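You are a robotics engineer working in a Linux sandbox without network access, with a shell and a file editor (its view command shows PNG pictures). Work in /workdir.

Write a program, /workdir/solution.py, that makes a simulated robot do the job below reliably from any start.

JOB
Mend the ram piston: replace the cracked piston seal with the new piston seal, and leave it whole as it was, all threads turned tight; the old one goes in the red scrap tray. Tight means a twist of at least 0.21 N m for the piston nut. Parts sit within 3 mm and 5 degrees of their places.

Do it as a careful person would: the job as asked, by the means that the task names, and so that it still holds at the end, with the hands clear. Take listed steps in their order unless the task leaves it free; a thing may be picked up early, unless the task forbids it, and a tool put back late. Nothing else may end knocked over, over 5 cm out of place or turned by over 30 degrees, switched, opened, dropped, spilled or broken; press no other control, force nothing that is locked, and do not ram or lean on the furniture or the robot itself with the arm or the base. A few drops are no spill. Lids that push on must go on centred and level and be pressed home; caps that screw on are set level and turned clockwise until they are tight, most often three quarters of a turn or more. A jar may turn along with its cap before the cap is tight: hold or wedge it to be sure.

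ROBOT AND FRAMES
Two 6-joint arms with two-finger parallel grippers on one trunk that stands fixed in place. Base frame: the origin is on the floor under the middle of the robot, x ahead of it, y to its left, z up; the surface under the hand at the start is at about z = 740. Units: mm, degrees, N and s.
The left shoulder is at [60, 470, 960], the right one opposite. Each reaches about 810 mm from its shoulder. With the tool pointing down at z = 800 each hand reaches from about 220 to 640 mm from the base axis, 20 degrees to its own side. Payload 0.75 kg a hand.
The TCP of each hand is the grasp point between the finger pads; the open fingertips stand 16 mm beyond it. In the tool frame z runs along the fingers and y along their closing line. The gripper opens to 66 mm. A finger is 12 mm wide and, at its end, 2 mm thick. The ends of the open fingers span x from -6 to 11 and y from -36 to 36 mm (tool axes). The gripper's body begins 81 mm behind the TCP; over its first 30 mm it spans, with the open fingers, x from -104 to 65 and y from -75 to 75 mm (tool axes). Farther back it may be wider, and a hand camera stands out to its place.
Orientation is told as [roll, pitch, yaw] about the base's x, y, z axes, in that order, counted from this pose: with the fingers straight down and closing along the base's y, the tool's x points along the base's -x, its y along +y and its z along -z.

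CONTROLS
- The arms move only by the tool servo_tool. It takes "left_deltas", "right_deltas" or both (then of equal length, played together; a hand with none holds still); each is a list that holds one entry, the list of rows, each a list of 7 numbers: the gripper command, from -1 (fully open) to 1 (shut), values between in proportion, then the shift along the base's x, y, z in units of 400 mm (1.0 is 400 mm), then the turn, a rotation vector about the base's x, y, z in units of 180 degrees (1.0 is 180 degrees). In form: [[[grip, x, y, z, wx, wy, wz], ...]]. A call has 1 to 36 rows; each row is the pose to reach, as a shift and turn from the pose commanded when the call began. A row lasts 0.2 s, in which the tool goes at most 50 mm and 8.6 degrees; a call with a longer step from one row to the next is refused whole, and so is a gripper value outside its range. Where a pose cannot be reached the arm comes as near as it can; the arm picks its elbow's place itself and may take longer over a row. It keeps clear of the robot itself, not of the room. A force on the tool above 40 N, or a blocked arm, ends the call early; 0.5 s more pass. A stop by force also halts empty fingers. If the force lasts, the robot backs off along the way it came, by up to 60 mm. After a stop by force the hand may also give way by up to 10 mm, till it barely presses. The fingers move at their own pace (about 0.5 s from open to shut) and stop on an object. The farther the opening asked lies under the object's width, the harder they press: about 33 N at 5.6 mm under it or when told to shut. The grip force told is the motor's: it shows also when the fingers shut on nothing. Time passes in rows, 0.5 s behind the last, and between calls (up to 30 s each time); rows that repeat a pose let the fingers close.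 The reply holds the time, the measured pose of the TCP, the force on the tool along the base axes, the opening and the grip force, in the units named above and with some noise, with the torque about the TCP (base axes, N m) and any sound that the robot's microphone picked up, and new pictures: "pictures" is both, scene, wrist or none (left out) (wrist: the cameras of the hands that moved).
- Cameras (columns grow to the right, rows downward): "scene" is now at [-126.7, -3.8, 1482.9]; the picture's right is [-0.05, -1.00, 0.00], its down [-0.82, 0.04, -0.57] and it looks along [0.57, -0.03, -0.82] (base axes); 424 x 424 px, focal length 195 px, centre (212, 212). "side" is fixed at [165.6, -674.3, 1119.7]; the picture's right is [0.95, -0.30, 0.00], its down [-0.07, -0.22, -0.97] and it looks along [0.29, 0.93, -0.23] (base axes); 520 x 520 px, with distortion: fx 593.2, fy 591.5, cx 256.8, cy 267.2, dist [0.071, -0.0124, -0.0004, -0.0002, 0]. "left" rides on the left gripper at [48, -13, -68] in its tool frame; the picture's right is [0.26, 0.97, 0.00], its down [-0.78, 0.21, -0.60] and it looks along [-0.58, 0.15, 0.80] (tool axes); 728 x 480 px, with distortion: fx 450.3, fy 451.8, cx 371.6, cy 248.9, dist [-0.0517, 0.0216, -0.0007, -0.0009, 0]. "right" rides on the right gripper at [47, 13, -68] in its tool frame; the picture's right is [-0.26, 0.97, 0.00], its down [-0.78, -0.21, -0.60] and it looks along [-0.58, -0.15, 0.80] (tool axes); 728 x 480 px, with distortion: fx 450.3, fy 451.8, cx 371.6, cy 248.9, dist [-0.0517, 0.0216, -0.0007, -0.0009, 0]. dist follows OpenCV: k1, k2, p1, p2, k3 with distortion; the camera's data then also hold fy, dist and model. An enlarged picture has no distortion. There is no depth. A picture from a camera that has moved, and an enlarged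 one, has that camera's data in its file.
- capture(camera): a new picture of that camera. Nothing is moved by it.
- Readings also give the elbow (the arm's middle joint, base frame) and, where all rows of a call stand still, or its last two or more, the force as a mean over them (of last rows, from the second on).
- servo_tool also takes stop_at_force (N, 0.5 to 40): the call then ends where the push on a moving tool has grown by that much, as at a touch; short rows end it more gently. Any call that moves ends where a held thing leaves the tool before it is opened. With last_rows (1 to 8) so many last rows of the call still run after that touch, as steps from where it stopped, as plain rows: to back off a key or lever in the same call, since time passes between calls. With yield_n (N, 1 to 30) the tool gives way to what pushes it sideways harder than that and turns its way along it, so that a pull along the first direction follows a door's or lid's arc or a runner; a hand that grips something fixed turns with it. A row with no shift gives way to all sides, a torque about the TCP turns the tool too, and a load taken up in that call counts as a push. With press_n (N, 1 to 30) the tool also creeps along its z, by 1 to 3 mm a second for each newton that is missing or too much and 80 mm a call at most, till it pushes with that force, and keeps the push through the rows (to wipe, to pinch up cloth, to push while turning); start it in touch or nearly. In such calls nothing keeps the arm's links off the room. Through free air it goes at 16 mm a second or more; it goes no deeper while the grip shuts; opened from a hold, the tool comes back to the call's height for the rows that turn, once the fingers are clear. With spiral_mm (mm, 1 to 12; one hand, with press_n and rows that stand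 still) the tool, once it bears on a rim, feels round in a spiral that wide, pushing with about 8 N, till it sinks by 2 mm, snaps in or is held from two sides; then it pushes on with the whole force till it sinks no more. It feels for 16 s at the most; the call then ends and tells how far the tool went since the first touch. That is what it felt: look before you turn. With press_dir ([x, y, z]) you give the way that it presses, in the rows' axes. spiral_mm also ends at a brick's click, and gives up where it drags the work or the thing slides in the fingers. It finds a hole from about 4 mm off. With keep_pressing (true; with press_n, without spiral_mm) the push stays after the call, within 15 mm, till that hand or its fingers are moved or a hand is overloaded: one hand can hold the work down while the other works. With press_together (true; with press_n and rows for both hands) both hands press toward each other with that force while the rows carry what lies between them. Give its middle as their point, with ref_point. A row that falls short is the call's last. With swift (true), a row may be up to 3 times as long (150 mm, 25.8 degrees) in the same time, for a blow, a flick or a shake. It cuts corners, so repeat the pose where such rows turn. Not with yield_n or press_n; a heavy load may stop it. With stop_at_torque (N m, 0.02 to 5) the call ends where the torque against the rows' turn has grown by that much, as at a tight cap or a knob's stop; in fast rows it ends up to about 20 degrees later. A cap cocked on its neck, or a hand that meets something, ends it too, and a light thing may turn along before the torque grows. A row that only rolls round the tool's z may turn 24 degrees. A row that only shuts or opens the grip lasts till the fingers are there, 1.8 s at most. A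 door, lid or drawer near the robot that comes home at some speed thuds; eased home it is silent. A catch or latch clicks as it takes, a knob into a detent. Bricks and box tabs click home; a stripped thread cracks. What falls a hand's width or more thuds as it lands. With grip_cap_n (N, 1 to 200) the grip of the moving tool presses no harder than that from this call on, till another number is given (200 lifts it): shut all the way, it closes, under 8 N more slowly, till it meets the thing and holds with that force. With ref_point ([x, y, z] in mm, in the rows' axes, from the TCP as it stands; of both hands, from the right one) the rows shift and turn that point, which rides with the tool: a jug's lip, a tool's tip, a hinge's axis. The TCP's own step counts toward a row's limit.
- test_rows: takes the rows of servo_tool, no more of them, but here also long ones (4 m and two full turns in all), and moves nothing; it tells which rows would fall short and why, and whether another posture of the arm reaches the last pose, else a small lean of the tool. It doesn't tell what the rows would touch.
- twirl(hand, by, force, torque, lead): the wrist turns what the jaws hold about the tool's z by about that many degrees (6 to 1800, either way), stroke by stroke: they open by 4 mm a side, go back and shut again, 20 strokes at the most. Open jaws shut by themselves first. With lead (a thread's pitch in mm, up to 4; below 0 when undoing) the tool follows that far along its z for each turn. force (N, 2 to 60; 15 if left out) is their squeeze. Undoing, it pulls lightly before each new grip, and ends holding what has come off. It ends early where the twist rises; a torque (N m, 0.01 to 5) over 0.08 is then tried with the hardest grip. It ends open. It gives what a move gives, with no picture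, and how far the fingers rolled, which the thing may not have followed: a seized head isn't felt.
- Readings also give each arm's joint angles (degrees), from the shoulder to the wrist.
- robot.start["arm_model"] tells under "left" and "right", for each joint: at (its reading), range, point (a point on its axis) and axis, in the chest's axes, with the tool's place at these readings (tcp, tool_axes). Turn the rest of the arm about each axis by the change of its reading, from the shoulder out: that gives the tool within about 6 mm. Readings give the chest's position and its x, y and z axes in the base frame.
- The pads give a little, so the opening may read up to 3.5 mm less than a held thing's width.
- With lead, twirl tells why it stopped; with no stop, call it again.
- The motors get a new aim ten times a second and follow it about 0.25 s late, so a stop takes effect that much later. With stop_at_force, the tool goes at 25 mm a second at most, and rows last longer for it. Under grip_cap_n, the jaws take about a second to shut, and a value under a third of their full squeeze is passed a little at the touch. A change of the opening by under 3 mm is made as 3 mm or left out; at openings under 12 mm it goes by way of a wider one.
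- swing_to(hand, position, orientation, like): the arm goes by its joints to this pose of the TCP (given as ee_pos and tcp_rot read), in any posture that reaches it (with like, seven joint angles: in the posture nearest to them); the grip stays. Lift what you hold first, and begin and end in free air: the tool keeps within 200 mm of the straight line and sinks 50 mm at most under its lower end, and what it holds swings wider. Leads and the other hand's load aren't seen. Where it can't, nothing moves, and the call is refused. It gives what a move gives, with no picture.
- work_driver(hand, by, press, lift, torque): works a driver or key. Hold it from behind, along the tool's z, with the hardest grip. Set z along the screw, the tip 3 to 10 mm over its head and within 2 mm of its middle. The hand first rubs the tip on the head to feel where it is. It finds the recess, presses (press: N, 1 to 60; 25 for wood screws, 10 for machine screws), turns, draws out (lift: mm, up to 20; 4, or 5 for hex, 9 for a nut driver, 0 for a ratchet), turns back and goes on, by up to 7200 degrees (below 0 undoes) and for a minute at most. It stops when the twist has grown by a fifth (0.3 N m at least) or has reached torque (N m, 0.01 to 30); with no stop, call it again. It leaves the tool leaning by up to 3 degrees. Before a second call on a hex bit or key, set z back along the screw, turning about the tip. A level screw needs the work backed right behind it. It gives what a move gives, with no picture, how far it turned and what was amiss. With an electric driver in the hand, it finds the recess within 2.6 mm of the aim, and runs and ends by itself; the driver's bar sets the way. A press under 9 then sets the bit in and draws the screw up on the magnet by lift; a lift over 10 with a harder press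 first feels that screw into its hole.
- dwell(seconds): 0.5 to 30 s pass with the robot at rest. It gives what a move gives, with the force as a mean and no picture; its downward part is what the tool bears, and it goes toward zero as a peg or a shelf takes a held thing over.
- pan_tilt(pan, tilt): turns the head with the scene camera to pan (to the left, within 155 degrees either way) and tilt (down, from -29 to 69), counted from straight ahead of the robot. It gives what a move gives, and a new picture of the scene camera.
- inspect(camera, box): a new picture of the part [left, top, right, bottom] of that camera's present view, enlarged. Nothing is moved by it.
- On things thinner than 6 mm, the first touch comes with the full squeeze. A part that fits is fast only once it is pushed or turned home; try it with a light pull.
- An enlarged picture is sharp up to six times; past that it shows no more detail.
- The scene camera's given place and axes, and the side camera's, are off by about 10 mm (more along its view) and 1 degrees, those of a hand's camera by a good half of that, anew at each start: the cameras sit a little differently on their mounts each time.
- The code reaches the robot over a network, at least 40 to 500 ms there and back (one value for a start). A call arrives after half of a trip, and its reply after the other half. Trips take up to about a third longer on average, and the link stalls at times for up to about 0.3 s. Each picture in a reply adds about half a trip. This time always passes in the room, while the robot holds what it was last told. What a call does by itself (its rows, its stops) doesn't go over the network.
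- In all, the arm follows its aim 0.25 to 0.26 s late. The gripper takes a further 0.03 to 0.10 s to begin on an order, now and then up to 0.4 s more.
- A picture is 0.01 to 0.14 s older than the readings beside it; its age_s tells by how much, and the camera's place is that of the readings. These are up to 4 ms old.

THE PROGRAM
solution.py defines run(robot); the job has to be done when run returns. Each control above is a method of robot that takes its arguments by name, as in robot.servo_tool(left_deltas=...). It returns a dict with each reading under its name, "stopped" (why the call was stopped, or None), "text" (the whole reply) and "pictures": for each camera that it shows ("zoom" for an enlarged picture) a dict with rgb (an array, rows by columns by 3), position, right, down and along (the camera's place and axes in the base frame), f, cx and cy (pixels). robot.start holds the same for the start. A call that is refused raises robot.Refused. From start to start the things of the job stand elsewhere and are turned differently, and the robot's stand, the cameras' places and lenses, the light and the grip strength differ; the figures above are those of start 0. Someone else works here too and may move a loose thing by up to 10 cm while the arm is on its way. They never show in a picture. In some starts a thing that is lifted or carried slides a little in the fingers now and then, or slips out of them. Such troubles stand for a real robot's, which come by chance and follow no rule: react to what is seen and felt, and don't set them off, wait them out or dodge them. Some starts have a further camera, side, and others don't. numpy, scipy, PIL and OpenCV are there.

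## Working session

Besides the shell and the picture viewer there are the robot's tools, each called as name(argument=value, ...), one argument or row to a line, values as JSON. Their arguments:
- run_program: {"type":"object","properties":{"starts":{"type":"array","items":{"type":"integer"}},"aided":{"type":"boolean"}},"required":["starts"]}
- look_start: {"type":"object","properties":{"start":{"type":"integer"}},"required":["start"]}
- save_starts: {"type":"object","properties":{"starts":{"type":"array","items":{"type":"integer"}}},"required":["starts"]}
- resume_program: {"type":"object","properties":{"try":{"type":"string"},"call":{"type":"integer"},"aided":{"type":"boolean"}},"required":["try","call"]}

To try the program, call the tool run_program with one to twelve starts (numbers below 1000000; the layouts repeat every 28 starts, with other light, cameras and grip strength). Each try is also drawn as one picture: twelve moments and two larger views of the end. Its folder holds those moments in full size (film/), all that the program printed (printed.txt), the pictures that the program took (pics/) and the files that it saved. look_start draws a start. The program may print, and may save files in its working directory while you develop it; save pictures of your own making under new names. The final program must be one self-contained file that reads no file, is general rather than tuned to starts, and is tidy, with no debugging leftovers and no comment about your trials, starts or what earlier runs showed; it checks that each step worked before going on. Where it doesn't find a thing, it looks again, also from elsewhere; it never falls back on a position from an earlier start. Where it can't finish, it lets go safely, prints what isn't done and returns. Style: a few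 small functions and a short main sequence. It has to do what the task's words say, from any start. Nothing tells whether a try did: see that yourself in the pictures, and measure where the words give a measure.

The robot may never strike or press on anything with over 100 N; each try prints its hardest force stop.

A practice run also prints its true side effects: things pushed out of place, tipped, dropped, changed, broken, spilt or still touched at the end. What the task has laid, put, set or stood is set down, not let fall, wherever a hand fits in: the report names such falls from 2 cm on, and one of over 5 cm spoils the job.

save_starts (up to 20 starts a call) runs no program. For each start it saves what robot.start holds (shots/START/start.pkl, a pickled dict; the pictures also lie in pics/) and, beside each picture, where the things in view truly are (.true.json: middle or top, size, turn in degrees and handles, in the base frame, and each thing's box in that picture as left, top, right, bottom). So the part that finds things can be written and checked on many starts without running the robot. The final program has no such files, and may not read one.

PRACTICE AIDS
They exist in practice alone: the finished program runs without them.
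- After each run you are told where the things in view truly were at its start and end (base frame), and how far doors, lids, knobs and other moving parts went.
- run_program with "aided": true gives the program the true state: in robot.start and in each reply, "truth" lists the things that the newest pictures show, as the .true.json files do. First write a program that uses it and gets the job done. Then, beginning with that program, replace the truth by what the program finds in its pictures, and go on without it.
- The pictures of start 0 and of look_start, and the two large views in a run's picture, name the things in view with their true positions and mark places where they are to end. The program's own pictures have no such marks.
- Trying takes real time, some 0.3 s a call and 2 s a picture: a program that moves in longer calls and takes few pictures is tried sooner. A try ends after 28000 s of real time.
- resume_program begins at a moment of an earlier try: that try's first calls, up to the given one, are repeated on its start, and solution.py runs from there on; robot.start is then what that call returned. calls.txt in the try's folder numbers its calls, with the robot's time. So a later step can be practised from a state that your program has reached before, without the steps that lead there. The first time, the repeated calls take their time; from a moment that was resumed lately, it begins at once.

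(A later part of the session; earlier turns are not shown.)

run_program(
  starts=[0],
  aided=true,
)

```text
start 0: the program ran to its end; ended at 150 s after 82 calls; force stops 0; side effects: none; picture: runs/008_start0/film.png
truly, at the start (base frame, mm): piston body middle [460.0, 180.0, 854.0], turned -90.0 degrees; guide ring middle [460.0, 180.0, 842.0], turned -90.0 degrees; back-up ring middle [460.0, 180.0, 850.0], turned -90.0 degrees; new piston seal middle [544.0, 334.0, 746.0], turned -79.0 degrees; back-up ring middle [460.0, 180.0, 869.0], turned -90.0 degrees; guide ring middle [460.0, 180.0, 878.0], turned -90.0 degrees; piston end plate middle [460.0, 180.0, 888.0], turned -90.0 degrees; thrust washer middle [460.0, 180.0, 898.0], turned -90.0 degrees; piston nut middle [460.0, 180.0, 909.0], turned -90.0 degrees; cracked piston seal middle [460.0, 180.0, 860.0], turned -90.0 degrees; scrap top [460.0, -105.0, 744.0], turned -90.0 degrees; red scrap tray middle [460.0, -105.0, 757.0], turned -90.0 degrees
truly, at the end (base frame, mm): piston body middle [460.0, 180.0, 854.0], turned -90.0 degrees; guide ring middle [460.0, 180.0, 842.0], turned -90.0 degrees; back-up ring middle [460.0, 180.0, 850.0], turned -90.0 degrees; new piston seal middle [544.0, 334.0, 746.0], turned -79.0 degrees; back-up ring middle [460.0, 180.0, 869.0], turned -90.0 degrees; guide ring middle [460.0, 180.0, 878.0], turned -90.0 degrees; piston end plate middle [460.0, 180.0, 889.0], turned -90.0 degrees; thrust washer middle [460.0, 180.0, 899.0], turned -90.0 degrees; piston nut middle [460.0, 180.0, 915.0], turned -32.0 degrees; cracked piston seal middle [460.0, 180.0, 860.0], turned -90.0 degrees; scrap top [460.0, -105.0, 744.0], turned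 -90.0 degrees; leaflet middle [723.0, 238.0, 873.0], turned -89.0 degrees; red scrap tray middle [460.0, -105.0, 757.0], turned -90.0 degrees
 925.7] [  0.01  -0.32 118.93] F [0.4, 0.0, -0.4] Tz -0.09 w 50.0 0.1 
#49 back [459.4 185.2 925.4] [ -0.04   0.03 179.99] F [1.7, -0.1, -1.3] Tz 0.04 w 50.0 0.0 
#53 at nut [460.1 185.1 925.7] [ -0.2   -0.03 179.19] F [-1.1, 1.1, 0.0] Tz 0.03 w 50.0 0.1 
#54 shut [460.3 185.7 925.7] [ -0.04  -0.19 179.29] F [-2.1, 1.9, 1.3] Tz -0.02 w 29.0 33.1 
#55 half [461.9 185.2 926.3] [  0.24  -0.56 -31.38] F [-0.5, -0.2, 0.6] Tz -0.12 w 29.0 32.6 
[ 0.   -0.73  0.21  0.3  -0.86  0.44]
#56 rolled [460.7 186.6 926.9] [  0.12  -0.4  118.44] F [-0.1, 1.8, 1.5] Tz -0.08 w 29.0 33.5 
    []
#57 pull [460.4 186.6 927.1] [  0.54  -0.34 119.15] F [1.3, -1.1, -10.7] Tz -0.04 w 29.0 33.3 
    truth [('piston nut', [460.0, 180.0, 913.0], 90.0, 0)]
#59 open [461.2 186.2 927. ] [ -0.1   -0.24 119.13] F [0.0, 1.4, -0.4] Tz -0.03 w 50.0 0.0 
#61 back [460.3 185.6 925.9] [ -0.04   0.01 179.89] F [-1.5, 1.8, -0.1] Tz 0.04 w 50.0 0.1 
#67 at nut [460.  185.7 926.7] [  0.11  -0.04 179.19] F [0.8, -0.1, 0.1] Tz 0.03 w 50.0 0.1 
#68 shut [460.  185.7 926.8] [  0.11  -0.04 179.19] F [0.8, 0.0, 0.3] Tz 0.0 w 29.0 32.8 
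#69 half [462.1 185.5 927.3] [  0.21  -0.66 -31.19] F [4.5, -2.7, 1.0] Tz -0.14 w 29.0 32.8 
[-0.05 -1.02  0.3   0.34 -0.5   0.38]
#70 rolled [460.5 186.7 927.9] [  0.01  -0.32 118.93] F [-0.2, 0.2, -0.3] Tz -0.11 w 29.0 33.1 
    []
#71 pull [460.3 186.6 928.2] [  0.44  -0.28 119.14] F [-1.9, 1.0, -15.0] Tz -0.02 w 29.0 32.9 
    truth [('piston nut', [460.0, 180.0, 914.0], 30.0, 0)]
#73 open [460.5 187.  928.1] [  0.38  -0.39 119.14] F [0.0, 0.0, 0.3] Tz -0.01 w 50.0 0.1 
#75 back [460.5 186.3 927. ] [  0.12  -0.16 179.79] F [1.9, -1.3, -0.1] Tz 0.07 w 50.0 0.1 
#76 at nut [459.2 185.2 926.8] [ -0.2   -0.22 178.69] F [5.2, -3.3, 0.3] Tz 0.03 w 50.0 0.1 
#77 shut [459.4 185.6 926.7] [ -0.2   -0.38 178.69] F [4.1, -2.7, 0.4] Tz 0.0 w 29.0 32.9 
#78 half [462.5 184.8 927.4] [  0.16  -0.94 -32.19] F [6.3, -4.0, -0.1] Tz -0.08 w 29.0 33.2 
[ 0.02 -1.09  0.32  0.39 -0.21  0.83]
#79 rolled [460.1 187.  927.7] [  0.09  -0.24 118.33] F [-0.8, 0.7, -0.2] Tz -0.05 w 29.0 32.8 
    []
#80 pull [459.6 187.3 935.2] [  0.34  -0.24 118.74] F [3.4, -1.8, -2.0] Tz -0.05 w 29.0 32.9 
    truth [('piston nut', [459.0, 180.0, 923.0], -31.0, 1)]
#81 up [459.5 186.1 959.9] [  0.59   0.17 118.64] F [-1.5, 0.5, -0.6] Tz 0.05 w 0.0 25.3 stopped in row 6 (left hand): the held thing left the tool; the commanded pose is now the measured one
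    truth [('piston nut', [460.0, 180.0, 915.0], -32.0, 0)]
```

```bash
cd /workdir; head -52 runs/008_start0/printed.txt | tail -n +8; ls runs/008_start0/pics | grep png | tr '\n' ' '
```

```text
   miss [ 0.86 -1.41  1.16 -0.13 -0.27  0.05]
   miss [-1.54 -0.21 -2.34  0.17  0.22  0.04]
   miss [-0.64  1.09 -1.04  0.09  0.23 -0.06]
   miss [-1.44  1.49 -0.84  0.19  0.42 -0.05]
   miss [ 1.36 -0.41  1.76 -0.32 -0.27 -0.05]
   miss [ 0.16 -0.11 -0.14 -0.13 -0.17  0.05]
   miss [-1.24  0.49  0.46  0.08  0.33  0.04]
   miss [-0.14 -0.31  1.06 -0.13  0.03  0.04]
ram [459.51 185.67 741.55   0.06   0.04  -0.82] [459.62 185.48 918.05] 0.7432432432432432
#23 rolled [459.1 185.4 945.2] [  0.59   0.15 179.59] F [3.9, -2.8, 0.6] Tz 0.02 w 66.0 0.1 
#31 at nut [459.2 185.6 924.4] [  0.11  -0.35 179.19] F [-1.4, 0.8, -1.7] Tz 0.02 w 50.0 0.1 
#32 shut [458.9 185.5 924.4] [  0.27  -0.35 179.19] F [2.7, -2.8, 0.7] Tz -0.03 w 29.0 33.0 
#33 half [462.7 184.7 924.9] [  0.33  -1.01 -31.49] F [0.9, -0.9, 0.4] Tz -0.12 w 29.0 32.9 
[ 0.02 -1.13  0.29  0.47 -0.27  0.54]
#34 rolled [460.  187.3 925.5] [  0.22  -0.45 118.74] F [-0.5, 0.9, 0.9] Tz -0.09 w 29.0 33.2 
    []
#35 pull [459.7 187.3 925.8] [  0.65  -0.41 118.95] F [4.4, -2.6, -12.7] Tz -0.05 w 29.0 33.9 
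    truth [('piston nut', [460.0, 180.0, 911.0], -150.0, 0)]
#37 open [459.9 187.7 925.7] [  0.65  -0.42 118.95] F [1.4, -1.3, 1.0] Tz 0.03 w 50.0 0.1 
#39 back [460.2 186.1 924.4] [   0.04    0.29 -179.91] F [2.9, -2.6, 0.0] Tz 0.05 w 50.0 0.1 
#41 at nut [459.6 185.4 924.6] [ -0.04  -0.21 178.89] F [1.1, -0.8, -0.2] Tz -0.06 w 50.0 0.0 
#42 shut [459.6 185.8 924.6] [ -0.05  -0.37 178.89] F [0.1, 1.1, 0.1] Tz -0.02 w 29.0 32.6 
#43 half [462.3 185.2 925.1] [  0.16  -0.85 -31.29] F [8.0, -3.8, 0.9] Tz -0.1 w 29.0 32.8 
[ 0.15 -1.11  0.26  0.37 -0.32  0.44]
#44 rolled [460.4 187.1 925.5] [  0.01  -0.33 118.73] F [3.1, -1.2, 3.3] Tz -0.09 w 29.0 33.1 
    []
#45 pull [460.1 187.  925.7] [  0.34  -0.23 118.94] F [4.6, -2.1, -12.2] Tz -0.05 w 29.0 33.0 
    truth [('piston nut', [460.0, 180.0, 912.0], 149.0, 0)]
#47 open [460.3 187.  925.7] [  0.01  -0.32 118.93] F [0.4, 0.0, -0.4] Tz -0.09 w 50.0 0.1 
#49 back [459.4 185.2 925.4] [ -0.04   0.03 179.99] F [1.7, -0.1, -1.3] Tz 0.04 w 50.0 0.0 
#53 at nut [460.1 185.1 925.7] [ -0.2   -0.03 179.19] F [-1.1, 1.1, 0.0] Tz 0.03 w 50.0 0.1 
#54 shut [460.3 185.7 925.7] [ -0.04  -0.19 179.29] F [-2.1, 1.9, 1.3] Tz -0.02 w 29.0 33.1 
#55 half [461.9 185.2 926.3] [  0.24  -0.56 -31.38] F [-0.5, -0.2, 0.6] Tz -0.12 w 29.0 32.6 
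[ 0.   -0.73  0.21  0.3  -0.86  0.44]
#56 rolled [460.7 186.6 926.9] [  0.12  -0.4  118.44] F [-0.1, 1.8, 1.5] Tz -0.08 w 29.0 33.5 
    []
#57 pull [460.4 186.6 927.1] [  0.54  -0.34 119.15] F [1.3, -1.1, -10.7] Tz -0.04 w 29.0 33.3 
    truth [('piston nut', [460.0, 180.0, 913.0], 90.0, 0)]
#59 open [461.2 186.2 927. ] [ -0.1   -0.24 119.13] F [0.0, 1.4, -0.4] Tz -0.03 w 50.0 0.0 
#61 back [460.3 185.6 925.9] [ -0.04   0.01 179.89] F [-1.5, 1.8, -0.1] Tz 0.04 w 50.0 0.1 
#67 at nut [460.  185.7 926.7] [  0.11  -0.04 179.19] F [0.8, -0.1, 0.1] Tz 0.03 w 50.0 0.1 
#68 shut [460.  185.7 926.8] [  0.11  -0.04 179.19] F [0.8, 0.0, 0.3] Tz 0.0 w 29.0 32.8 
#69 half [462.1 185.5 927.3] [  0.21  -0.66 -31.19] F [4.5, -2.7, 1.0] Tz -0.14 w 29.0 32.8 
[-0.05 -1.02  0.3   0.34 -0.5   0.38]
#70 rolled [460.5 186.7 927.9] [  0.01  -0.32 118.93] F [-0.2, 0.2, -0.3] Tz -0.11 w 29.0 33.1 
000_left.png 000_right.png 000_scene.png 000_side.png 005_left.png 007_left.png 010_left.png 012_left.png 015_left.png 026_left.png 044_left.png 058_left.png 073_left.png 091_left.png 102_left.png 104_left.png 105_zoom.png 
```

```bash
cd /workdir && ls -la . dev runs && cat dev/lib1.py
```

```text
.:
total 144
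drwxr-xr-x  7 agent agent  4096 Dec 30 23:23 .
drwxr-xr-x 22 root  root   4096 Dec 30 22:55 ..
-rw-r--r--  1 agent agent   756 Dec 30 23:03 an1.py
-rw-r--r--  1 agent agent   679 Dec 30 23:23 an2.py
-rw-r--r--  1 agent agent 41799 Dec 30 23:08 cal1.pkl
-rw-r--r--  1 agent agent  4987 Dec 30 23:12 cal1.py
-rw-r--r--  1 agent agent  5059 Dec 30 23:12 cal2.pkl
-rw-r--r--  1 agent agent  2775 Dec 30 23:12 cal2.py
-rw-r--r--  1 agent agent  4366 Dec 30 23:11 cal3.py
drwxr-xr-x  2 agent agent  4096 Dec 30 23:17 dev
-rw-r--r--  1 agent agent   504 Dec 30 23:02 mm.py
-rw-r--r--  1 agent agent   475 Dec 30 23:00 mont.py
drwxr-xr-x  2 agent agent  4096 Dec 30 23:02 pics
drwxr-xr-x  8 agent agent  4096 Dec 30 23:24 runs
drwxr-xr-x 32 agent agent  4096 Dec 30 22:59 shots
-rw-r--r--  1 agent agent 20373 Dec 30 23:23 solution.py
drwxr-xr-x  3 agent agent  4096 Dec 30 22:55 start0
-rw-r--r--  1 agent agent   754 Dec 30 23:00 tab.py
-rw-r--r--  1 agent agent   190 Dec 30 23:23 util.py

dev:
total 56
drwxr-xr-x 2 agent agent  4096 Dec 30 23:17 .
drwxr-xr-x 7 agent agent  4096 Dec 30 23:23 ..
-rw-r--r-- 1 agent agent  1673 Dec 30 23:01 base.py
-rw-r--r-- 1 agent agent  1800 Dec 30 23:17 dbg.py
-rw-r--r-- 1 agent agent  1161 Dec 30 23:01 e1.py
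-rw-r--r-- 1 agent agent  1148 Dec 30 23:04 e2.py
-rw-r--r-- 1 agent agent  1474 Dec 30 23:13 e3.py
-rw-r--r-- 1 agent agent  3466 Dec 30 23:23 e4.py
-rw-r--r-- 1 agent agent  1112 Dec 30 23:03 kin.py
-rw-r--r-- 1 agent agent 15107 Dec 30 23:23 lib1.py
-rw-r--r-- 1 agent agent  3803 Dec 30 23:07 vis.py

runs:
total 32
drwxr-xr-x 8 agent agent 4096 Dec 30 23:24 .
drwxr-xr-x 7 agent agent 4096 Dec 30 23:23 ..
drwxr-xr-x 3 agent agent 4096 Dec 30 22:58 002_start1
drwxr-xr-x 4 agent agent 4096 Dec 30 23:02 004_start0
drwxr-xr-x 4 agent agent 4096 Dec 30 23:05 005_start0
drwxr-xr-x 4 agent agent 4096 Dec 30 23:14 006_start0
drwxr-xr-x 4 agent agent 4096 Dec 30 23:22 007_start0
drwxr-xr-x 4 agent agent 4096 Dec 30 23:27 008_start0
import cv2
import numpy as np
from numpy.linalg import inv, norm
from scipy.optimize import least_squares
from scipy.spatial.transform import Rotation

# ---------------------------------------------------------------- geometry

DOWN = np.diag([-1.0, 1.0, -1.0])


def turn(vector):
    return Rotation.from_rotvec(vector, degrees=True).as_matrix()


def turn_of(R):
    return Rotation.from_matrix(R).as_rotvec(degrees=True)


def frame(R=np.eye(3), p=(0, 0, 0)):
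    T = np.eye(4)
    T[:3, :3], T[:3, 3] = R, p
    return T


def shift(x=0.0, y=0.0, z=0.0):
    return frame(p=(x, y, z))


def spin(angle):
    return frame(turn([0, 0, angle]))


def twist(x):
    return frame(turn(x[3:]), x[:3])


def untwist(T):
    return np.r_[T[:3, 3], turn_of(T[:3, :3])]


def put(T, points):
    return np.asarray(points, float) @ T[:3, :3].T + T[:3, 3]


def unit(v):
    return v / (norm(v, axis=-1, keepdims=True) + 1e-9)


def heading(v):
    return np.degrees(np.arctan2(v[1], v[0]))


def tilt_of(T):
    return np.degrees(np.arccos(min(1.0, abs(T[2, 2]))))


def levelling(axis):
    """The smallest rotation that makes this axis point straight up."""
    across = np.cross(axis, [0, 0, 1])
    return turn(unit(across) * np.degrees(np.arctan2(norm(across), axis[2])))


def polygon(radius, sides=48):
    a = np.arange(sides) * 2 * np.pi / sides
    return radius * np.c_[np.cos(a), np.sin(a)]


def rectangle(a, b):
    return np.array([[a, b], [-a, b], [-a, -b], [a, -b]], float)


def rim(outline, z):
    """Points along an outline at height z, each followed by its tangent."""
    sides = np.roll(outline, -1, 0) - outline
    u = {4: np.linspace(0.05, 0.95, 24), 6: np.linspace(0.12, 0.88, 7)}.get(len(outline), np.zeros(1))
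    xy = (outline[:, None] + u[:, None] * sides[:, None]).reshape(-1, 2)
    along = np.repeat(unit(sides if len(u) > 1 else outline[:, ::-1] * [-1, 1]), len(u), 0)
    return np.c_[xy, np.full(len(xy), z), along, np.zeros(len(xy))]


def hidden(points, eye, solids):
    """Which points lie behind one of the upright prisms (outline, foot, top), seen from eye."""
    result = np.zeros(len(points), bool)
    for outline, foot, top in solids:
        n = unit((np.roll(outline, -1, 0) - outline)[:, ::-1] * [1, -1])
        normals = np.r_[np.c_[n, np.zeros(len(n))], [[0, 0, 1], [0, 0, -1]]]
        room = np.r_[(n * outline).sum(1), top, -foot] - 0.15 - points @ normals.T
        rate = (eye - points) @ normals.T + 1e-9
        enter = np.where(rate < 0, room / rate, 0).max(1).clip(0)
        result |= enter < np.where(rate > 0, room / rate, 1).min(1).clip(None, 1)
    return result


# ---------------------------------------------------------------- pictures

class View:
    """A picture, with the pose of its camera and the region that the fingers cover."""

    def __init__(self, picture, pose=None):
        self.rgb = picture['rgb']
        self.size = np.array(self.rgb.shape[1::-1])
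        axes = np.array([picture['right'], picture['down'], picture['along']]).T
        self.pose = frame(turn(turn_of(axes)), picture['position']) if pose is None else pose
        self.focal = np.array([picture['f'], picture.get('fy', picture['f'])])
        self.centre = np.array([picture['cx'], picture['cy']]) - 0.5
        self.dist = np.array(picture.get('dist', np.zeros(5)), float)
        r, g, b = np.log(cv2.GaussianBlur(self.rgb.astype(np.float32), (0, 0), 0.7) + 14).transpose(2, 0, 1)
        self.tones = np.dstack([(r + g + b) / 3, 2 * (r - g), 2 * (b - g)])
        self.free = np.ones(self.rgb.shape[:2], np.float32)

    def project(self, points):
        """Pixels of points given in the camera's axes."""
        x, y = np.moveaxis(points[..., :2] / np.maximum(points[..., 2:], 1), -1, 0)
        k1, k2, p1, p2, k3 = self.dist
        r = np.minimum(x * x + y * y, 2)
        gain = 1 + r * (k1 + r * (k2 + r * k3))
        return np.stack([x * gain + 2 * p1 * x * y + p2 * (r + 2 * x * x),
                         y * gain + 2 * p2 * x * y + p1 * (r + 2 * y * y)], -1) * self.focal + self.centre

    def pixels(self, points):
        return self.project(put(inv(self.pose), points))

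    def sample(self, image, pixels):
        """Values of an image at an array (m, n, 2) of pixels; zero outside it."""
        return cv2.remap(image, pixels.astype(np.float32), None, cv2.INTER_LINEAR)

    def sees(self, pixels):
        inside = ((pixels > 3) & (pixels < self.size - 4)).all(-1)
        return inside & (self.sample(self.free, pixels[None])[0] > 0.5)

    def find_edges(self, points, tangents, reach):
        """For model edge points in camera axes: the nearby picture edges, their normals and weights."""
        at = self.project(points)
        along = unit(self.project(points + 0.2 * tangents) - at)
        normal = along[:, ::-1] * [-1, 1]
        s = np.arange(-reach - 1.5, reach + 1.6, 0.5)
        line = (at[:, None] + s[:, None] * normal[:, None]).clip(0, self.size - 1.01)
        tones = sum(self.sample(self.tones, (line + k * along[:, None]).clip(0, self.size - 1.01))
                    for k in (-1.5, 0, 1.5)) / 3
        step, s = norm(tones[:, 4:] - tones[:, :-4], axis=2), s[3:-3]
        before, mid, after = step[:, :-2], step[:, 1:-1], step[:, 2:]
        score = ((mid >= before) & (mid > after)) * mid / (mid + 0.25) * np.exp(-(s / reach) ** 2)
        best = np.arange(len(at)), score.argmax(1)
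        fine = 0.25 * (before - after)[best] / np.minimum((before + after - 2 * mid)[best], -1e-6)
        weight = (score[best] > 0) * np.clip((mid[best] - 0.04) / 0.15, 0, 1)
        return at + (s[best[1]] + fine.clip(-0.5, 0.5))[:, None] * normal, normal, weight


def fit(sights, pose, spread, reaches=(8, 6, 4, 3, 2, 2), prior=None):
    """Refines the pose of a thing on the edges in its pictures.

    sights holds pairs of a view and a function that gives the thing's edges as seen from an eye point.
    spread is how far the pose may be off the prior, along and about the thing's axes.
    Returns the pose and the share of edge points that were found in place.
    """
    prior = pose if prior is None else prior
    for reach in reaches:
        found = []
        for view, edges in sights:
            to_camera = inv(view.pose) @ pose
            E = edges(inv(to_camera)[:3, 3])
            E = E[view.sees(view.project(put(to_camera, E[:, :3])))]
            if len(E) < 12:
                return pose, 0.0
            found.append((view, to_camera, E[:, :3],
                          *view.find_edges(put(to_camera, E[:, :3]), E[:, 3:] @ to_camera[:3, :3].T, reach)))
        weight, x = np.concatenate([f[5] for f in found]), np.zeros(6)

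        def misses(x):
            return np.concatenate([((v.project(put(C @ twist(x), P)) - at) * n).sum(1) for v, C, P, at, n, _ in found])

        slope = np.array([(misses(d) - misses(x)) * 100 for d in np.eye(6) / 100]).T
        start, off = misses(x), untwist(inv(prior) @ pose)
        for _ in range(12):
            w = weight / (1 + ((start + slope @ x) * 4 / reach) ** 2) / max(reach, 3)
            stiff = np.diag(1 / np.square(spread))
            x = -np.linalg.solve(slope.T * w @ slope + stiff, slope.T * w @ start + stiff @ off)
        pose = pose @ twist(x)
    return pose, float(np.mean((np.abs(start + slope @ x) < 1) & (weight > 0.2)))


def finger_edges(width):
    """The outline of both fingers in the tool frame: points, tangents and outward directions."""
    up, across = np.linspace(2, 50, 24)[:, None], np.linspace(0.15, 0.85, 8)[:, None]
    near, far = np.array([0.211, 0.41, -1]), np.array([-0.358, 0.099, -1])
    rows = [([8.76, 2.44, 16] + 0.7 * up * near, near, [1, 1, 0]),
            ([-0.91, 0, 16] + up * far, far, [-1, -1, 0]),
            ([-0.91, 0, 16] + across * [9.67, 0, 0], [1, 0, 0], [0, -1, 1])]
    one = np.vstack([np.c_[p + [0, width / 2, 0], np.tile(np.r_[t, o], (len(p), 1))] for p, t, o in rows])
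    return np.r_[one, one * np.tile([1, -1, 1], 3)]


def mask_fingers(view, mount, width):
    """Takes the fingers out of a hand camera's view."""
    for side in (1, -1):
        corners = [[x + sx * up, side * (width / 2 + y + sy * up), 16 - up] for up in (0, 20, 40, 55)
                   for x, y, sx, sy in ((8.8, 0, 0.21, 0.1), (8.8, 2.5, 0.21, 0.41), (-0.9, 0, -0.36, 0.1))]
        hull = cv2.convexHull(view.project(put(inv(mount), corners)).clip(-3000, 3000).astype(np.int32))
        cv2.fillConvexPoly(view.free, hull, 0)
    view.free = cv2.erode(view.free, np.ones((7, 7)))


# ---------------------------------------------------------------- the arm

class Unfinished(Exception):
    """A step of the job could not be done."""


class Hand:
    """One arm. Poses are those of the TCP, with the tilt error of the readings taken out."""

    JOINTS = [0, 1, 3, 4, 5, 6]
    DEAD_BAND = np.array([0.16, 0.58, 0.18, 0.0, 0.02, 0.03])

    def __init__(self, robot, side):
        self.robot, self.side, self.reading = robot, side, robot.start
        model, chest = robot.start['arm_model'][side], np.array(robot.start['chest position'])
        self.zero = np.array(model['at'])[self.JOINTS]
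        self.points = np.array(model['point'])[self.JOINTS] + chest
        self.axes = unit(np.array(model['axis'])[self.JOINTS])
        self.tool = frame(turn(turn_of(np.array(model['tool_axes']).T)), model['tcp'] + chest)
        self.shoulder = self.points[1]
        self.error, self.grip = np.eye(3), -1.0
        self.command = self.joints(frame(DOWN, self.value('ee_pos')))
        self.mount = inv(self.read_pose()) @ View(robot.start['pictures'][side]).pose

    def value(self, name):
        return self.reading[f'{self.side}_{name}']

    def read_pose(self):
        R = Rotation.from_euler('xyz', self.value('tcp_rot'), degrees=True).as_matrix()
        return frame(R @ DOWN, self.value('ee_pos'))

    def error_at(self, position):
        """The rotation from the read to the true orientation; it turns along with the arm's plane."""
        plane = turn([0, 0, heading(position - self.shoulder)])
        return plane @ self.error @ plane.T

    def pose(self):
        T = self.read_pose()
        return frame(self.error_at(T[:3, 3]) @ T[:3, :3], T[:3, 3])

    def forward(self, q):
        """The pose that these joint angles read as, and its Jacobian."""
        T, axes = np.eye(4), []
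        for axis, point, angle in zip(self.axes, self.points, q - self.zero):
            axes.append((T[:3, :3] @ axis, put(T, point)))
            T = T @ shift(*point) @ frame(turn(axis * angle)) @ shift(*-point)
        T = T @ self.tool
        return T, np.array([np.r_[np.radians(np.cross(a, T[:3, 3] - p)), a] for a, p in axes]).T

    def joints(self, target, q=None):
        q = np.array(self.value('joint angles'))[self.JOINTS] if q is None else q
        for _ in range(20):
            T, jacobian = self.forward(q)
            miss = np.r_[target[:3, 3] - T[:3, 3], turn_of(target[:3, :3] @ T[:3, :3].T)]
            if np.abs(miss).max() < 0.005:
                break
            step = np.linalg.lstsq(jacobian, miss, rcond=1e-4)[0]
            q = q + step / max(1, np.abs(step).max() / 10)
        return q

    def call(self, control, **arguments):
        self.reading = getattr(self.robot, control)(**arguments)
        return self.reading

    def play(self, steps, **options):
        """Plays rows that are given as changes of the commanded joint angles."""
        start, rows = self.forward(self.command)[0], []
        for step in steps:
            T = self.forward(self.command + step)[0]
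            rows.append([self.grip, *(T[:3, 3] - start[:3, 3]) / 400, *turn_of(T[:3, :3] @ start[:3, :3].T) / 180])
        self.command = self.command + steps[-1]
        return self.call('servo_tool', **{f'{self.side}_deltas': [np.array(rows).tolist()]}, **options)

    def move(self, target, pace=30, **options):
        """A straight move. Each joint is led by its dead band on the way and is relaxed at the end."""
        start = self.read_pose()
        way = target[:3, 3] - start[:3, 3]
        about = turn_of(self.error_at(target[:3, 3]).T @ target[:3, :3] @ start[:3, :3].T)
        n = int(np.clip(np.ceil(max(norm(way) / pace, norm(about) / 6)), 1, 32))
        path = [self.joints(start)]
        for u in np.arange(1, n + 1) / n:
            path.append(self.joints(frame(turn(about * u) @ start[:3, :3], start[:3, 3] + way * u), path[-1]))
        path = np.array(path) - path[0]
        path[:, 3:5] *= np.where(np.abs(path[:, 3:5]).max(0) < 0.4, 0.6, 1)
        led = path[1:] + self.DEAD_BAND * np.clip(np.diff(path, axis=0) * n ** 0.5 / 0.06, -1, 1)
        return self.play([*led, led[-1], led[-1], path[-1]], **options)

    def roll(self, angle, **options):
        """Turns the last joint alone, counter-clockwise as seen from above."""
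        sign = np.sign(self.forward(self.command)[1][5, 5])
        calls = int(np.ceil(abs(angle) / 170))
        n = int(np.ceil(abs(angle) / calls / 15))
        for _ in range(calls):
            self.play(np.outer(np.arange(1, n + 1) / n, [0, 0, 0, 0, 0, sign * angle / calls]), **options)

    def miss(self, target):
        T = self.pose()
        return np.r_[target[:3, 3] - T[:3, 3], turn_of(target[:3, :3] @ T[:3, :3].T)]

    def settle(self, target, tolerance=0.7, pace=30, tries=8):
        """Moves until the readings are within the tolerance (mm) of the target."""
        for _ in range(tries):
            miss = self.miss(target)
            if max(norm(miss[:2]), abs(miss[2]) * 0.8, norm(miss[3:])) < tolerance:
                return True
            self.move(target, pace)
        return False

    def jaws(self, width, rows=3, **options):
        self.grip = float(np.clip(1 - width / 33, -1, 1))
        return self.play([np.zeros(6)] * rows, **options)

    def look(self):
        picture = self.play([np.zeros(6)], pictures='wrist')['pictures'][self.side]
        view = View(picture, self.pose() @ self.mount)
        mask_fingers(view, self.mount, self.value('width'))
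        return view

    def find_mount(self):
        """Finds the camera's true place on the gripper from the fingers in its pictures."""
        sights = []
        for width in (46, 66):
            self.jaws(width, rows=4)
            edges = finger_edges(self.value('width'))
            sights.append((View(self.look_raw(), np.eye(4)), lambda eye, E=edges: E[:, :6]))
        view, tool = sights[-1][0], inv(self.mount)
        grid = np.mgrid[-14:15, -14:15, -18:19:2].reshape(3, -1).T
        shade = cv2.GaussianBlur(view.tones[..., 0].clip(3.9, 4.7), (0, 0), 1)
        outer, inner = (view.sample(shade, view.project(put(tool, edges[:, :3] + k * edges[:, 6:]) + grid[:, None]))
                        for k in (0.8, -0.8))
        best = grid[((outer - inner) * (outer * inner > 0)).sum(1).argmax()]
        tool, quality = fit(sights, shift(*best) @ tool, [6, 6, 6, 0.5, 0.5, 0.5], (12, 8, 6, 4, 3, 2, 2), tool)
        self.mount = inv(tool)
        return quality

    def look_raw(self):
        return self.play([np.zeros(6)], pictures='wrist')['pictures'][self.side]
```

```bash
cd /workdir && cat dev/dbg.py dev/e4.py util.py mm.py; cat runs/008_start0/printed.txt | tail -80
```

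```text
import pickle as _pk
np.set_printoptions(precision=2, suppress=True, linewidth=170)
class Logged:
    def __init__(s, robot): s._r = robot; s.start = robot.start; s.Refused = robot.Refused; s.n = 0; s._f = open('log.pkl', 'wb'); _pk.dump(robot.start, s._f)
    def __getattr__(s, name):
        def f(**k):
            o = getattr(s._r, name)(**k); s.n += 1; _pk.dump((name, k, o), s._f); s._f.flush(); return o
        return f
def show(h, tag=''):
    o = h.reading; T = h.pose()
    print('#%d' % h.robot.n, tag, T[:3, 3], turn_of(T[:3, :3] @ DOWN), 'F', h.value('ft_force'), 'Tz', h.value('torque')[2], 'w', h.value('width'), h.value('finger_force'), o['stopped'] or '')
def extra(o):
    print('   ', [l for l in o['text'].split('\n') if not l.startswith(('left_', 'right_', 'chest', 'head', 'time_s', 'left joints', 'right joints'))])
def truth(o, *names):
    print('    truth', [(t['name'], t['centre'], t['yaw'], t['tilt']) for t in o.get('truth', []) if any(n in t['name'] for n in names)])
def overlay(view, pose, edges, name):
    C = inv(view.pose) @ pose; E = edges(inv(C)[:3, 3]); uv = view.project(put(C, E[:, :3])); im = view.rgb.copy()
    for p in uv[view.sees(uv)]: cv2.circle(im, tuple((p * 16).astype(int)), 12, (255, 0, 255), -1, cv2.LINE_AA, 4)
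    cv2.imwrite(name + '.png', im[..., ::-1])
def keep(name, *things):
    _pk.dump([{k: v for k, v in t.__dict__.items() if k != 'robot'} if isinstance(t, Hand) else t for t in things], open(name + '.pkl', 'wb'))
def thaw(robot, path):
    out = []
    for t in _pk.load(open(path, 'rb')):
        if isinstance(t, dict) and 'mount' in t:
            h = Hand.__new__(Hand); h.__dict__.update(t); h.robot = robot; h.reading = robot.start if 'left_ee_pos' in robot.start else h.reading; t = h
        out.append(t)
    return out

def ram_edges(top):
    S = [(rectangle(50.5, 60.5), 0, 7), (rectangle(26.5, 37.5), 7, 43), (polygon(15), 43, 85), (polygon(24), 84.5, 96.5), (polygon(25), 96.5, 106.5), (polygon(24.5), 106.5, 113.5), (polygon(25.3), 113.5, 125.5), (polygon(24.5), 125.5, 132.5), (polygon(25), 132.5, 142.5), (polygon(23.8), 142.5, 154.5), (polygon(17.8), 154.5, 162.5), (polygon(17.1, 6), 162.5, 176.5)]
    E = np.vstack([rim(rectangle(51.8, 62), 7.5), rim(rectangle(52, 62), 0), rim(rectangle(27.1, 38.1), 43.3), rim(rectangle(27.1, 38.1), 10.5)] + [rim(polygon(25), z) for z in (96.5, 106.5, 132.5, 142.5)] + [rim(polygon(23.8), 154.5), rim(polygon(17.1, 6), 176.5)])
    return lambda eye: E[~hidden(E[:, :3], eye, S)]

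def coarse(view, W):
    hsv = cv2.cvtColor(view.rgb, cv2.COLOR_RGB2HSV); H, S_, V = [hsv[..., i].astype(int) for i in range(3)]
    maps = {'o': (H > 5) & (H < 18) & (S_ > 130), 'b': (H > 100) & (H < 118) & (S_ > 110), 'y': (H > 18) & (H < 35) & (S_ > 90), 'g': (H > 55) & (H < 85) & (S_ > 25)}
    pts = {'o': np.r_[rim(polygon(25), 102)[18:31], rim(polygon(25), 138)[18:31]], 'b': rim(rectangle(25, 35), 44), 'y': rim(polygon(14), 176), 'g': rim(rectangle(56, 66), 0)}
    d = np.mgrid[-40:41, -40:41, 0:1].reshape(3, -1).T
    sc = sum(view.sample(maps[k].astype(np.float32), view.pixels(put(W, P[:, :3]) + d[:, None])).mean(1) for k, P in pts.items())
    return shift(*d[sc.argmax()]) @ W

def run(robot):
    robot = Logged(robot); L = Hand(robot, 'left'); R = Hand(robot, 'right')
    R.move(frame(DOWN, (330, -330, 1060)))
    W = shift(460, 180, 740); L.reading = R.reading
    L.move(frame(DOWN, (380, 180, 1000))); m0 = L.mount
    print('mount q', L.find_mount(), untwist(inv(m0) @ L.mount))
    for p in ((380, 180, 1000), (410, 180, 980), (430, 180, 965)):
        L.settle(frame(DOWN, p), 2); v = L.look()
        if p[0] == 380: W = coarse(v, W)
        W, q = fit([(v, ram_edges(0))], W, [20, 20, 20, 5, 5, 5], (14, 10, 8, 6, 4, 3, 2, 2)); overlay(v, W, ram_edges(0), 'ov%d' % p[0])
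        top = put(W, [0, 0, 176.5]); print('ram', untwist(W), top, q)
        fix = levelling(W[:3, 2]); t = L.pose()[:3, 3]; plane = turn([0, 0, heading(t - L.shoulder)])
        L.error = plane.T @ fix @ plane @ L.error; W = shift(*t) @ frame(fix) @ shift(*-t) @ W
        print('   fixed', untwist(W), turn_of(L.error))
    for z in (205,):
        for i in range(8):
            tg = W @ frame(DOWN, (0, 0, z)); L.move(tg, 10); print('   miss', L.miss(tg))
        v = L.look(); W, q = fit([(v, ram_edges(0))], W, [3, 3, 3, .2, .2, .5]); print('ram', untwist(W), put(W, [0, 0, 176.5]), q)
    L.roll(-180); show(L, 'rolled')
    tg = W @ spin(-180) @ frame(DOWN, (0, 0, 182)); L.jaws(50)
    for i in range(8):
        L.settle(tg); show(L, 'at nut')
        keep('s%d' % i, L, W)
        L.jaws(0); show(L, 'shut')
        L.roll(150); show(L, 'half'); print(L.command - L.joints(L.read_pose())); L.roll(150); show(L, 'rolled'); extra(L.reading)
        T = L.pose(); L.move(shift(z=10) @ T, 4, pictures='wrist'); show(L, 'pull'); truth(L.reading, 'nut')
        if L.pose()[2, 3] > T[2, 3] + 5: break
        L.play([L.joints(L.read_pose()) - L.joints(shift(z=10) @ L.read_pose())] * 2)
        L.jaws(50); show(L, 'open'); L.roll(-300); show(L, 'back'); tg = shift(z=1) @ tg
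    L.move(shift(z=25) @ L.pose(), 5, pictures='wrist'); show(L, 'up'); truth(L.reading, 'nut'); keep('end', L, W)
    robot.inspect(camera='side', box=[225, 200, 315, 290])
import pickle
def load(run):
    f=open(run+'/log.pkl','rb'); out=[]
    try:
        while 1: out.append(pickle.load(f))
    except EOFError: pass
    return out[0] if len(out)==1 else out
import sys,os
from PIL import Image,ImageDraw
out=sys.argv[1]; n=int(sys.argv[2]); sc=float(sys.argv[3]); fs=sys.argv[4:]
ims=[Image.open(f).convert('RGB') for f in fs]
ims=[im.resize((int(im.width*sc),int(im.height*sc)),Image.LANCZOS) for im in ims]
w=max(i.width for i in ims); h=max(i.height for i in ims)
M=Image.new('RGB',(w*n,h*((len(ims)+n-1)//n)))
for i,im in enumerate(ims):
    ImageDraw.Draw(im).text((5,5),os.path.basename(fs[i]),fill=(255,255,0)); M.paste(im,((i%n)*w,(i//n)*h))
M.save(out)
mount q 0.9769585253456221 [-6.66 -0.29 -0.85  0.43  0.34  0.21]
ram [447.59 188.11 736.65   0.57   2.66  -0.76] [455.76 186.3  912.95] 0.8154613466334164
   fixed [459.71 185.43 739.97   0.     0.    -0.76] [ 1.35 -2.36 -0.  ]
ram [459.37 185.01 740.77  -0.12   0.1   -0.81] [459.68 185.37 917.27] 0.7973684210526316
   fixed [459.79 185.49 740.87  -0.     0.    -0.81] [ 1.5  -2.36 -0.  ]
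ram [459.83 185.58 741.04  -0.03   0.03  -0.76] [459.94 185.67 917.54] 0.7583081570996979
   fixed [459.96 185.69 741.06  -0.     0.    -0.76] [ 1.54 -2.37 -0.  ]
   miss [ 0.86 -1.41  1.16 -0.13 -0.27  0.05]
   miss [-1.54 -0.21 -2.34  0.17  0.22  0.04]
   miss [-0.64  1.09 -1.04  0.09  0.23 -0.06]
   miss [-1.44  1.49 -0.84  0.19  0.42 -0.05]
   miss [ 1.36 -0.41  1.76 -0.32 -0.27 -0.05]
   miss [ 0.16 -0.11 -0.14 -0.13 -0.17  0.05]
   miss [-1.24  0.49  0.46  0.08  0.33  0.04]
   miss [-0.14 -0.31  1.06 -0.13  0.03  0.04]
ram [459.51 185.67 741.55   0.06   0.04  -0.82] [459.62 185.48 918.05] 0.7432432432432432
#23 rolled [459.1 185.4 945.2] [  0.59   0.15 179.59] F [3.9, -2.8, 0.6] Tz 0.02 w 66.0 0.1 
#31 at nut [459.2 185.6 924.4] [  0.11  -0.35 179.19] F [-1.4, 0.8, -1.7] Tz 0.02 w 50.0 0.1 
#32 shut [458.9 185.5 924.4] [  0.27  -0.35 179.19] F [2.7, -2.8, 0.7] Tz -0.03 w 29.0 33.0 
#33 half [462.7 184.7 924.9] [  0.33  -1.01 -31.49] F [0.9, -0.9, 0.4] Tz -0.12 w 29.0 32.9 
[ 0.02 -1.13  0.29  0.47 -0.27  0.54]
#34 rolled [460.  187.3 925.5] [  0.22  -0.45 118.74] F [-0.5, 0.9, 0.9] Tz -0.09 w 29.0 33.2 
    []
#35 pull [459.7 187.3 925.8] [  0.65  -0.41 118.95] F [4.4, -2.6, -12.7] Tz -0.05 w 29.0 33.9 
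    truth [('piston nut', [460.0, 180.0, 911.0], -150.0, 0)]
#37 open [459.9 187.7 925.7] [  0.65  -0.42 118.95] F [1.4, -1.3, 1.0] Tz 0.03 w 50.0 0.1 
#39 back [460.2 186.1 924.4] [   0.04    0.29 -179.91] F [2.9, -2.6, 0.0] Tz 0.05 w 50.0 0.1 
#41 at nut [459.6 185.4 924.6] [ -0.04  -0.21 178.89] F [1.1, -0.8, -0.2] Tz -0.06 w 50.0 0.0 
#42 shut [459.6 185.8 924.6] [ -0.05  -0.37 178.89] F [0.1, 1.1, 0.1] Tz -0.02 w 29.0 32.6 
#43 half [462.3 185.2 925.1] [  0.16  -0.85 -31.29] F [8.0, -3.8, 0.9] Tz -0.1 w 29.0 32.8 
[ 0.15 -1.11  0.26  0.37 -0.32  0.44]
#44 rolled [460.4 187.1 925.5] [  0.01  -0.33 118.73] F [3.1, -1.2, 3.3] Tz -0.09 w 29.0 33.1 
    []
#45 pull [460.1 187.  925.7] [  0.34  -0.23 118.94] F [4.6, -2.1, -12.2] Tz -0.05 w 29.0 33.0 
    truth [('piston nut', [460.0, 180.0, 912.0], 149.0, 0)]
#47 open [460.3 187.  925.7] [  0.01  -0.32 118.93] F [0.4, 0.0, -0.4] Tz -0.09 w 50.0 0.1 
#49 back [459.4 185.2 925.4] [ -0.04   0.03 179.99] F [1.7, -0.1, -1.3] Tz 0.04 w 50.0 0.0 
#53 at nut [460.1 185.1 925.7] [ -0.2   -0.03 179.19] F [-1.1, 1.1, 0.0] Tz 0.03 w 50.0 0.1 
#54 shut [460.3 185.7 925.7] [ -0.04  -0.19 179.29] F [-2.1, 1.9, 1.3] Tz -0.02 w 29.0 33.1 
#55 half [461.9 185.2 926.3] [  0.24  -0.56 -31.38] F [-0.5, -0.2, 0.6] Tz -0.12 w 29.0 32.6 
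[ 0.   -0.73  0.21  0.3  -0.86  0.44]
#56 rolled [460.7 186.6 926.9] [  0.12  -0.4  118.44] F [-0.1, 1.8, 1.5] Tz -0.08 w 29.0 33.5 
    []
#57 pull [460.4 186.6 927.1] [  0.54  -0.34 119.15] F [1.3, -1.1, -10.7] Tz -0.04 w 29.0 33.3 
    truth [('piston nut', [460.0, 180.0, 913.0], 90.0, 0)]
#59 open [461.2 186.2 927. ] [ -0.1   -0.24 119.13] F [0.0, 1.4, -0.4] Tz -0.03 w 50.0 0.0 
#61 back [460.3 185.6 925.9] [ -0.04   0.01 179.89] F [-1.5, 1.8, -0.1] Tz 0.04 w 50.0 0.1 
#67 at nut [460.  185.7 926.7] [  0.11  -0.04 179.19] F [0.8, -0.1, 0.1] Tz 0.03 w 50.0 0.1 
#68 shut [460.  185.7 926.8] [  0.11  -0.04 179.19] F [0.8, 0.0, 0.3] Tz 0.0 w 29.0 32.8 
#69 half [462.1 185.5 927.3] [  0.21  -0.66 -31.19] F [4.5, -2.7, 1.0] Tz -0.14 w 29.0 32.8 
[-0.05 -1.02  0.3   0.34 -0.5   0.38]
#70 rolled [460.5 186.7 927.9] [  0.01  -0.32 118.93] F [-0.2, 0.2, -0.3] Tz -0.11 w 29.0 33.1 
    []
#71 pull [460.3 186.6 928.2] [  0.44  -0.28 119.14] F [-1.9, 1.0, -15.0] Tz -0.02 w 29.0 32.9 
    truth [('piston nut', [460.0, 180.0, 914.0], 30.0, 0)]
#73 open [460.5 187.  928.1] [  0.38  -0.39 119.14] F [0.0, 0.0, 0.3] Tz -0.01 w 50.0 0.1 
#75 back [460.5 186.3 927. ] [  0.12  -0.16 179.79] F [1.9, -1.3, -0.1] Tz 0.07 w 50.0 0.1 
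#76 at nut [459.2 185.2 926.8] [ -0.2   -0.22 178.69] F [5.2, -3.3, 0.3] Tz 0.03 w 50.0 0.1 
#77 shut [459.4 185.6 926.7] [ -0.2   -0.38 178.69] F [4.1, -2.7, 0.4] Tz 0.0 w 29.0 32.9 
#78 half [462.5 184.8 927.4] [  0.16  -0.94 -32.19] F [6.3, -4.0, -0.1] Tz -0.08 w 29.0 33.2 
[ 0.02 -1.09  0.32  0.39 -0.21  0.83]
#79 rolled [460.1 187.  927.7] [  0.09  -0.24 118.33] F [-0.8, 0.7, -0.2] Tz -0.05 w 29.0 32.8 
    []
#80 pull [459.6 187.3 935.2] [  0.34  -0.24 118.74] F [3.4, -1.8, -2.0] Tz -0.05 w 29.0 32.9 
    truth [('piston nut', [459.0, 180.0, 923.0], -31.0, 1)]
#81 up [459.5 186.1 959.9] [  0.59   0.17 118.64] F [-1.5, 0.5, -0.6] Tz 0.05 w 0.0 25.3 stopped in row 6 (left hand): the held thing left the tool; the commanded pose is now the measured one
    truth [('piston nut', [460.0, 180.0, 915.0], -32.0, 0)]
```

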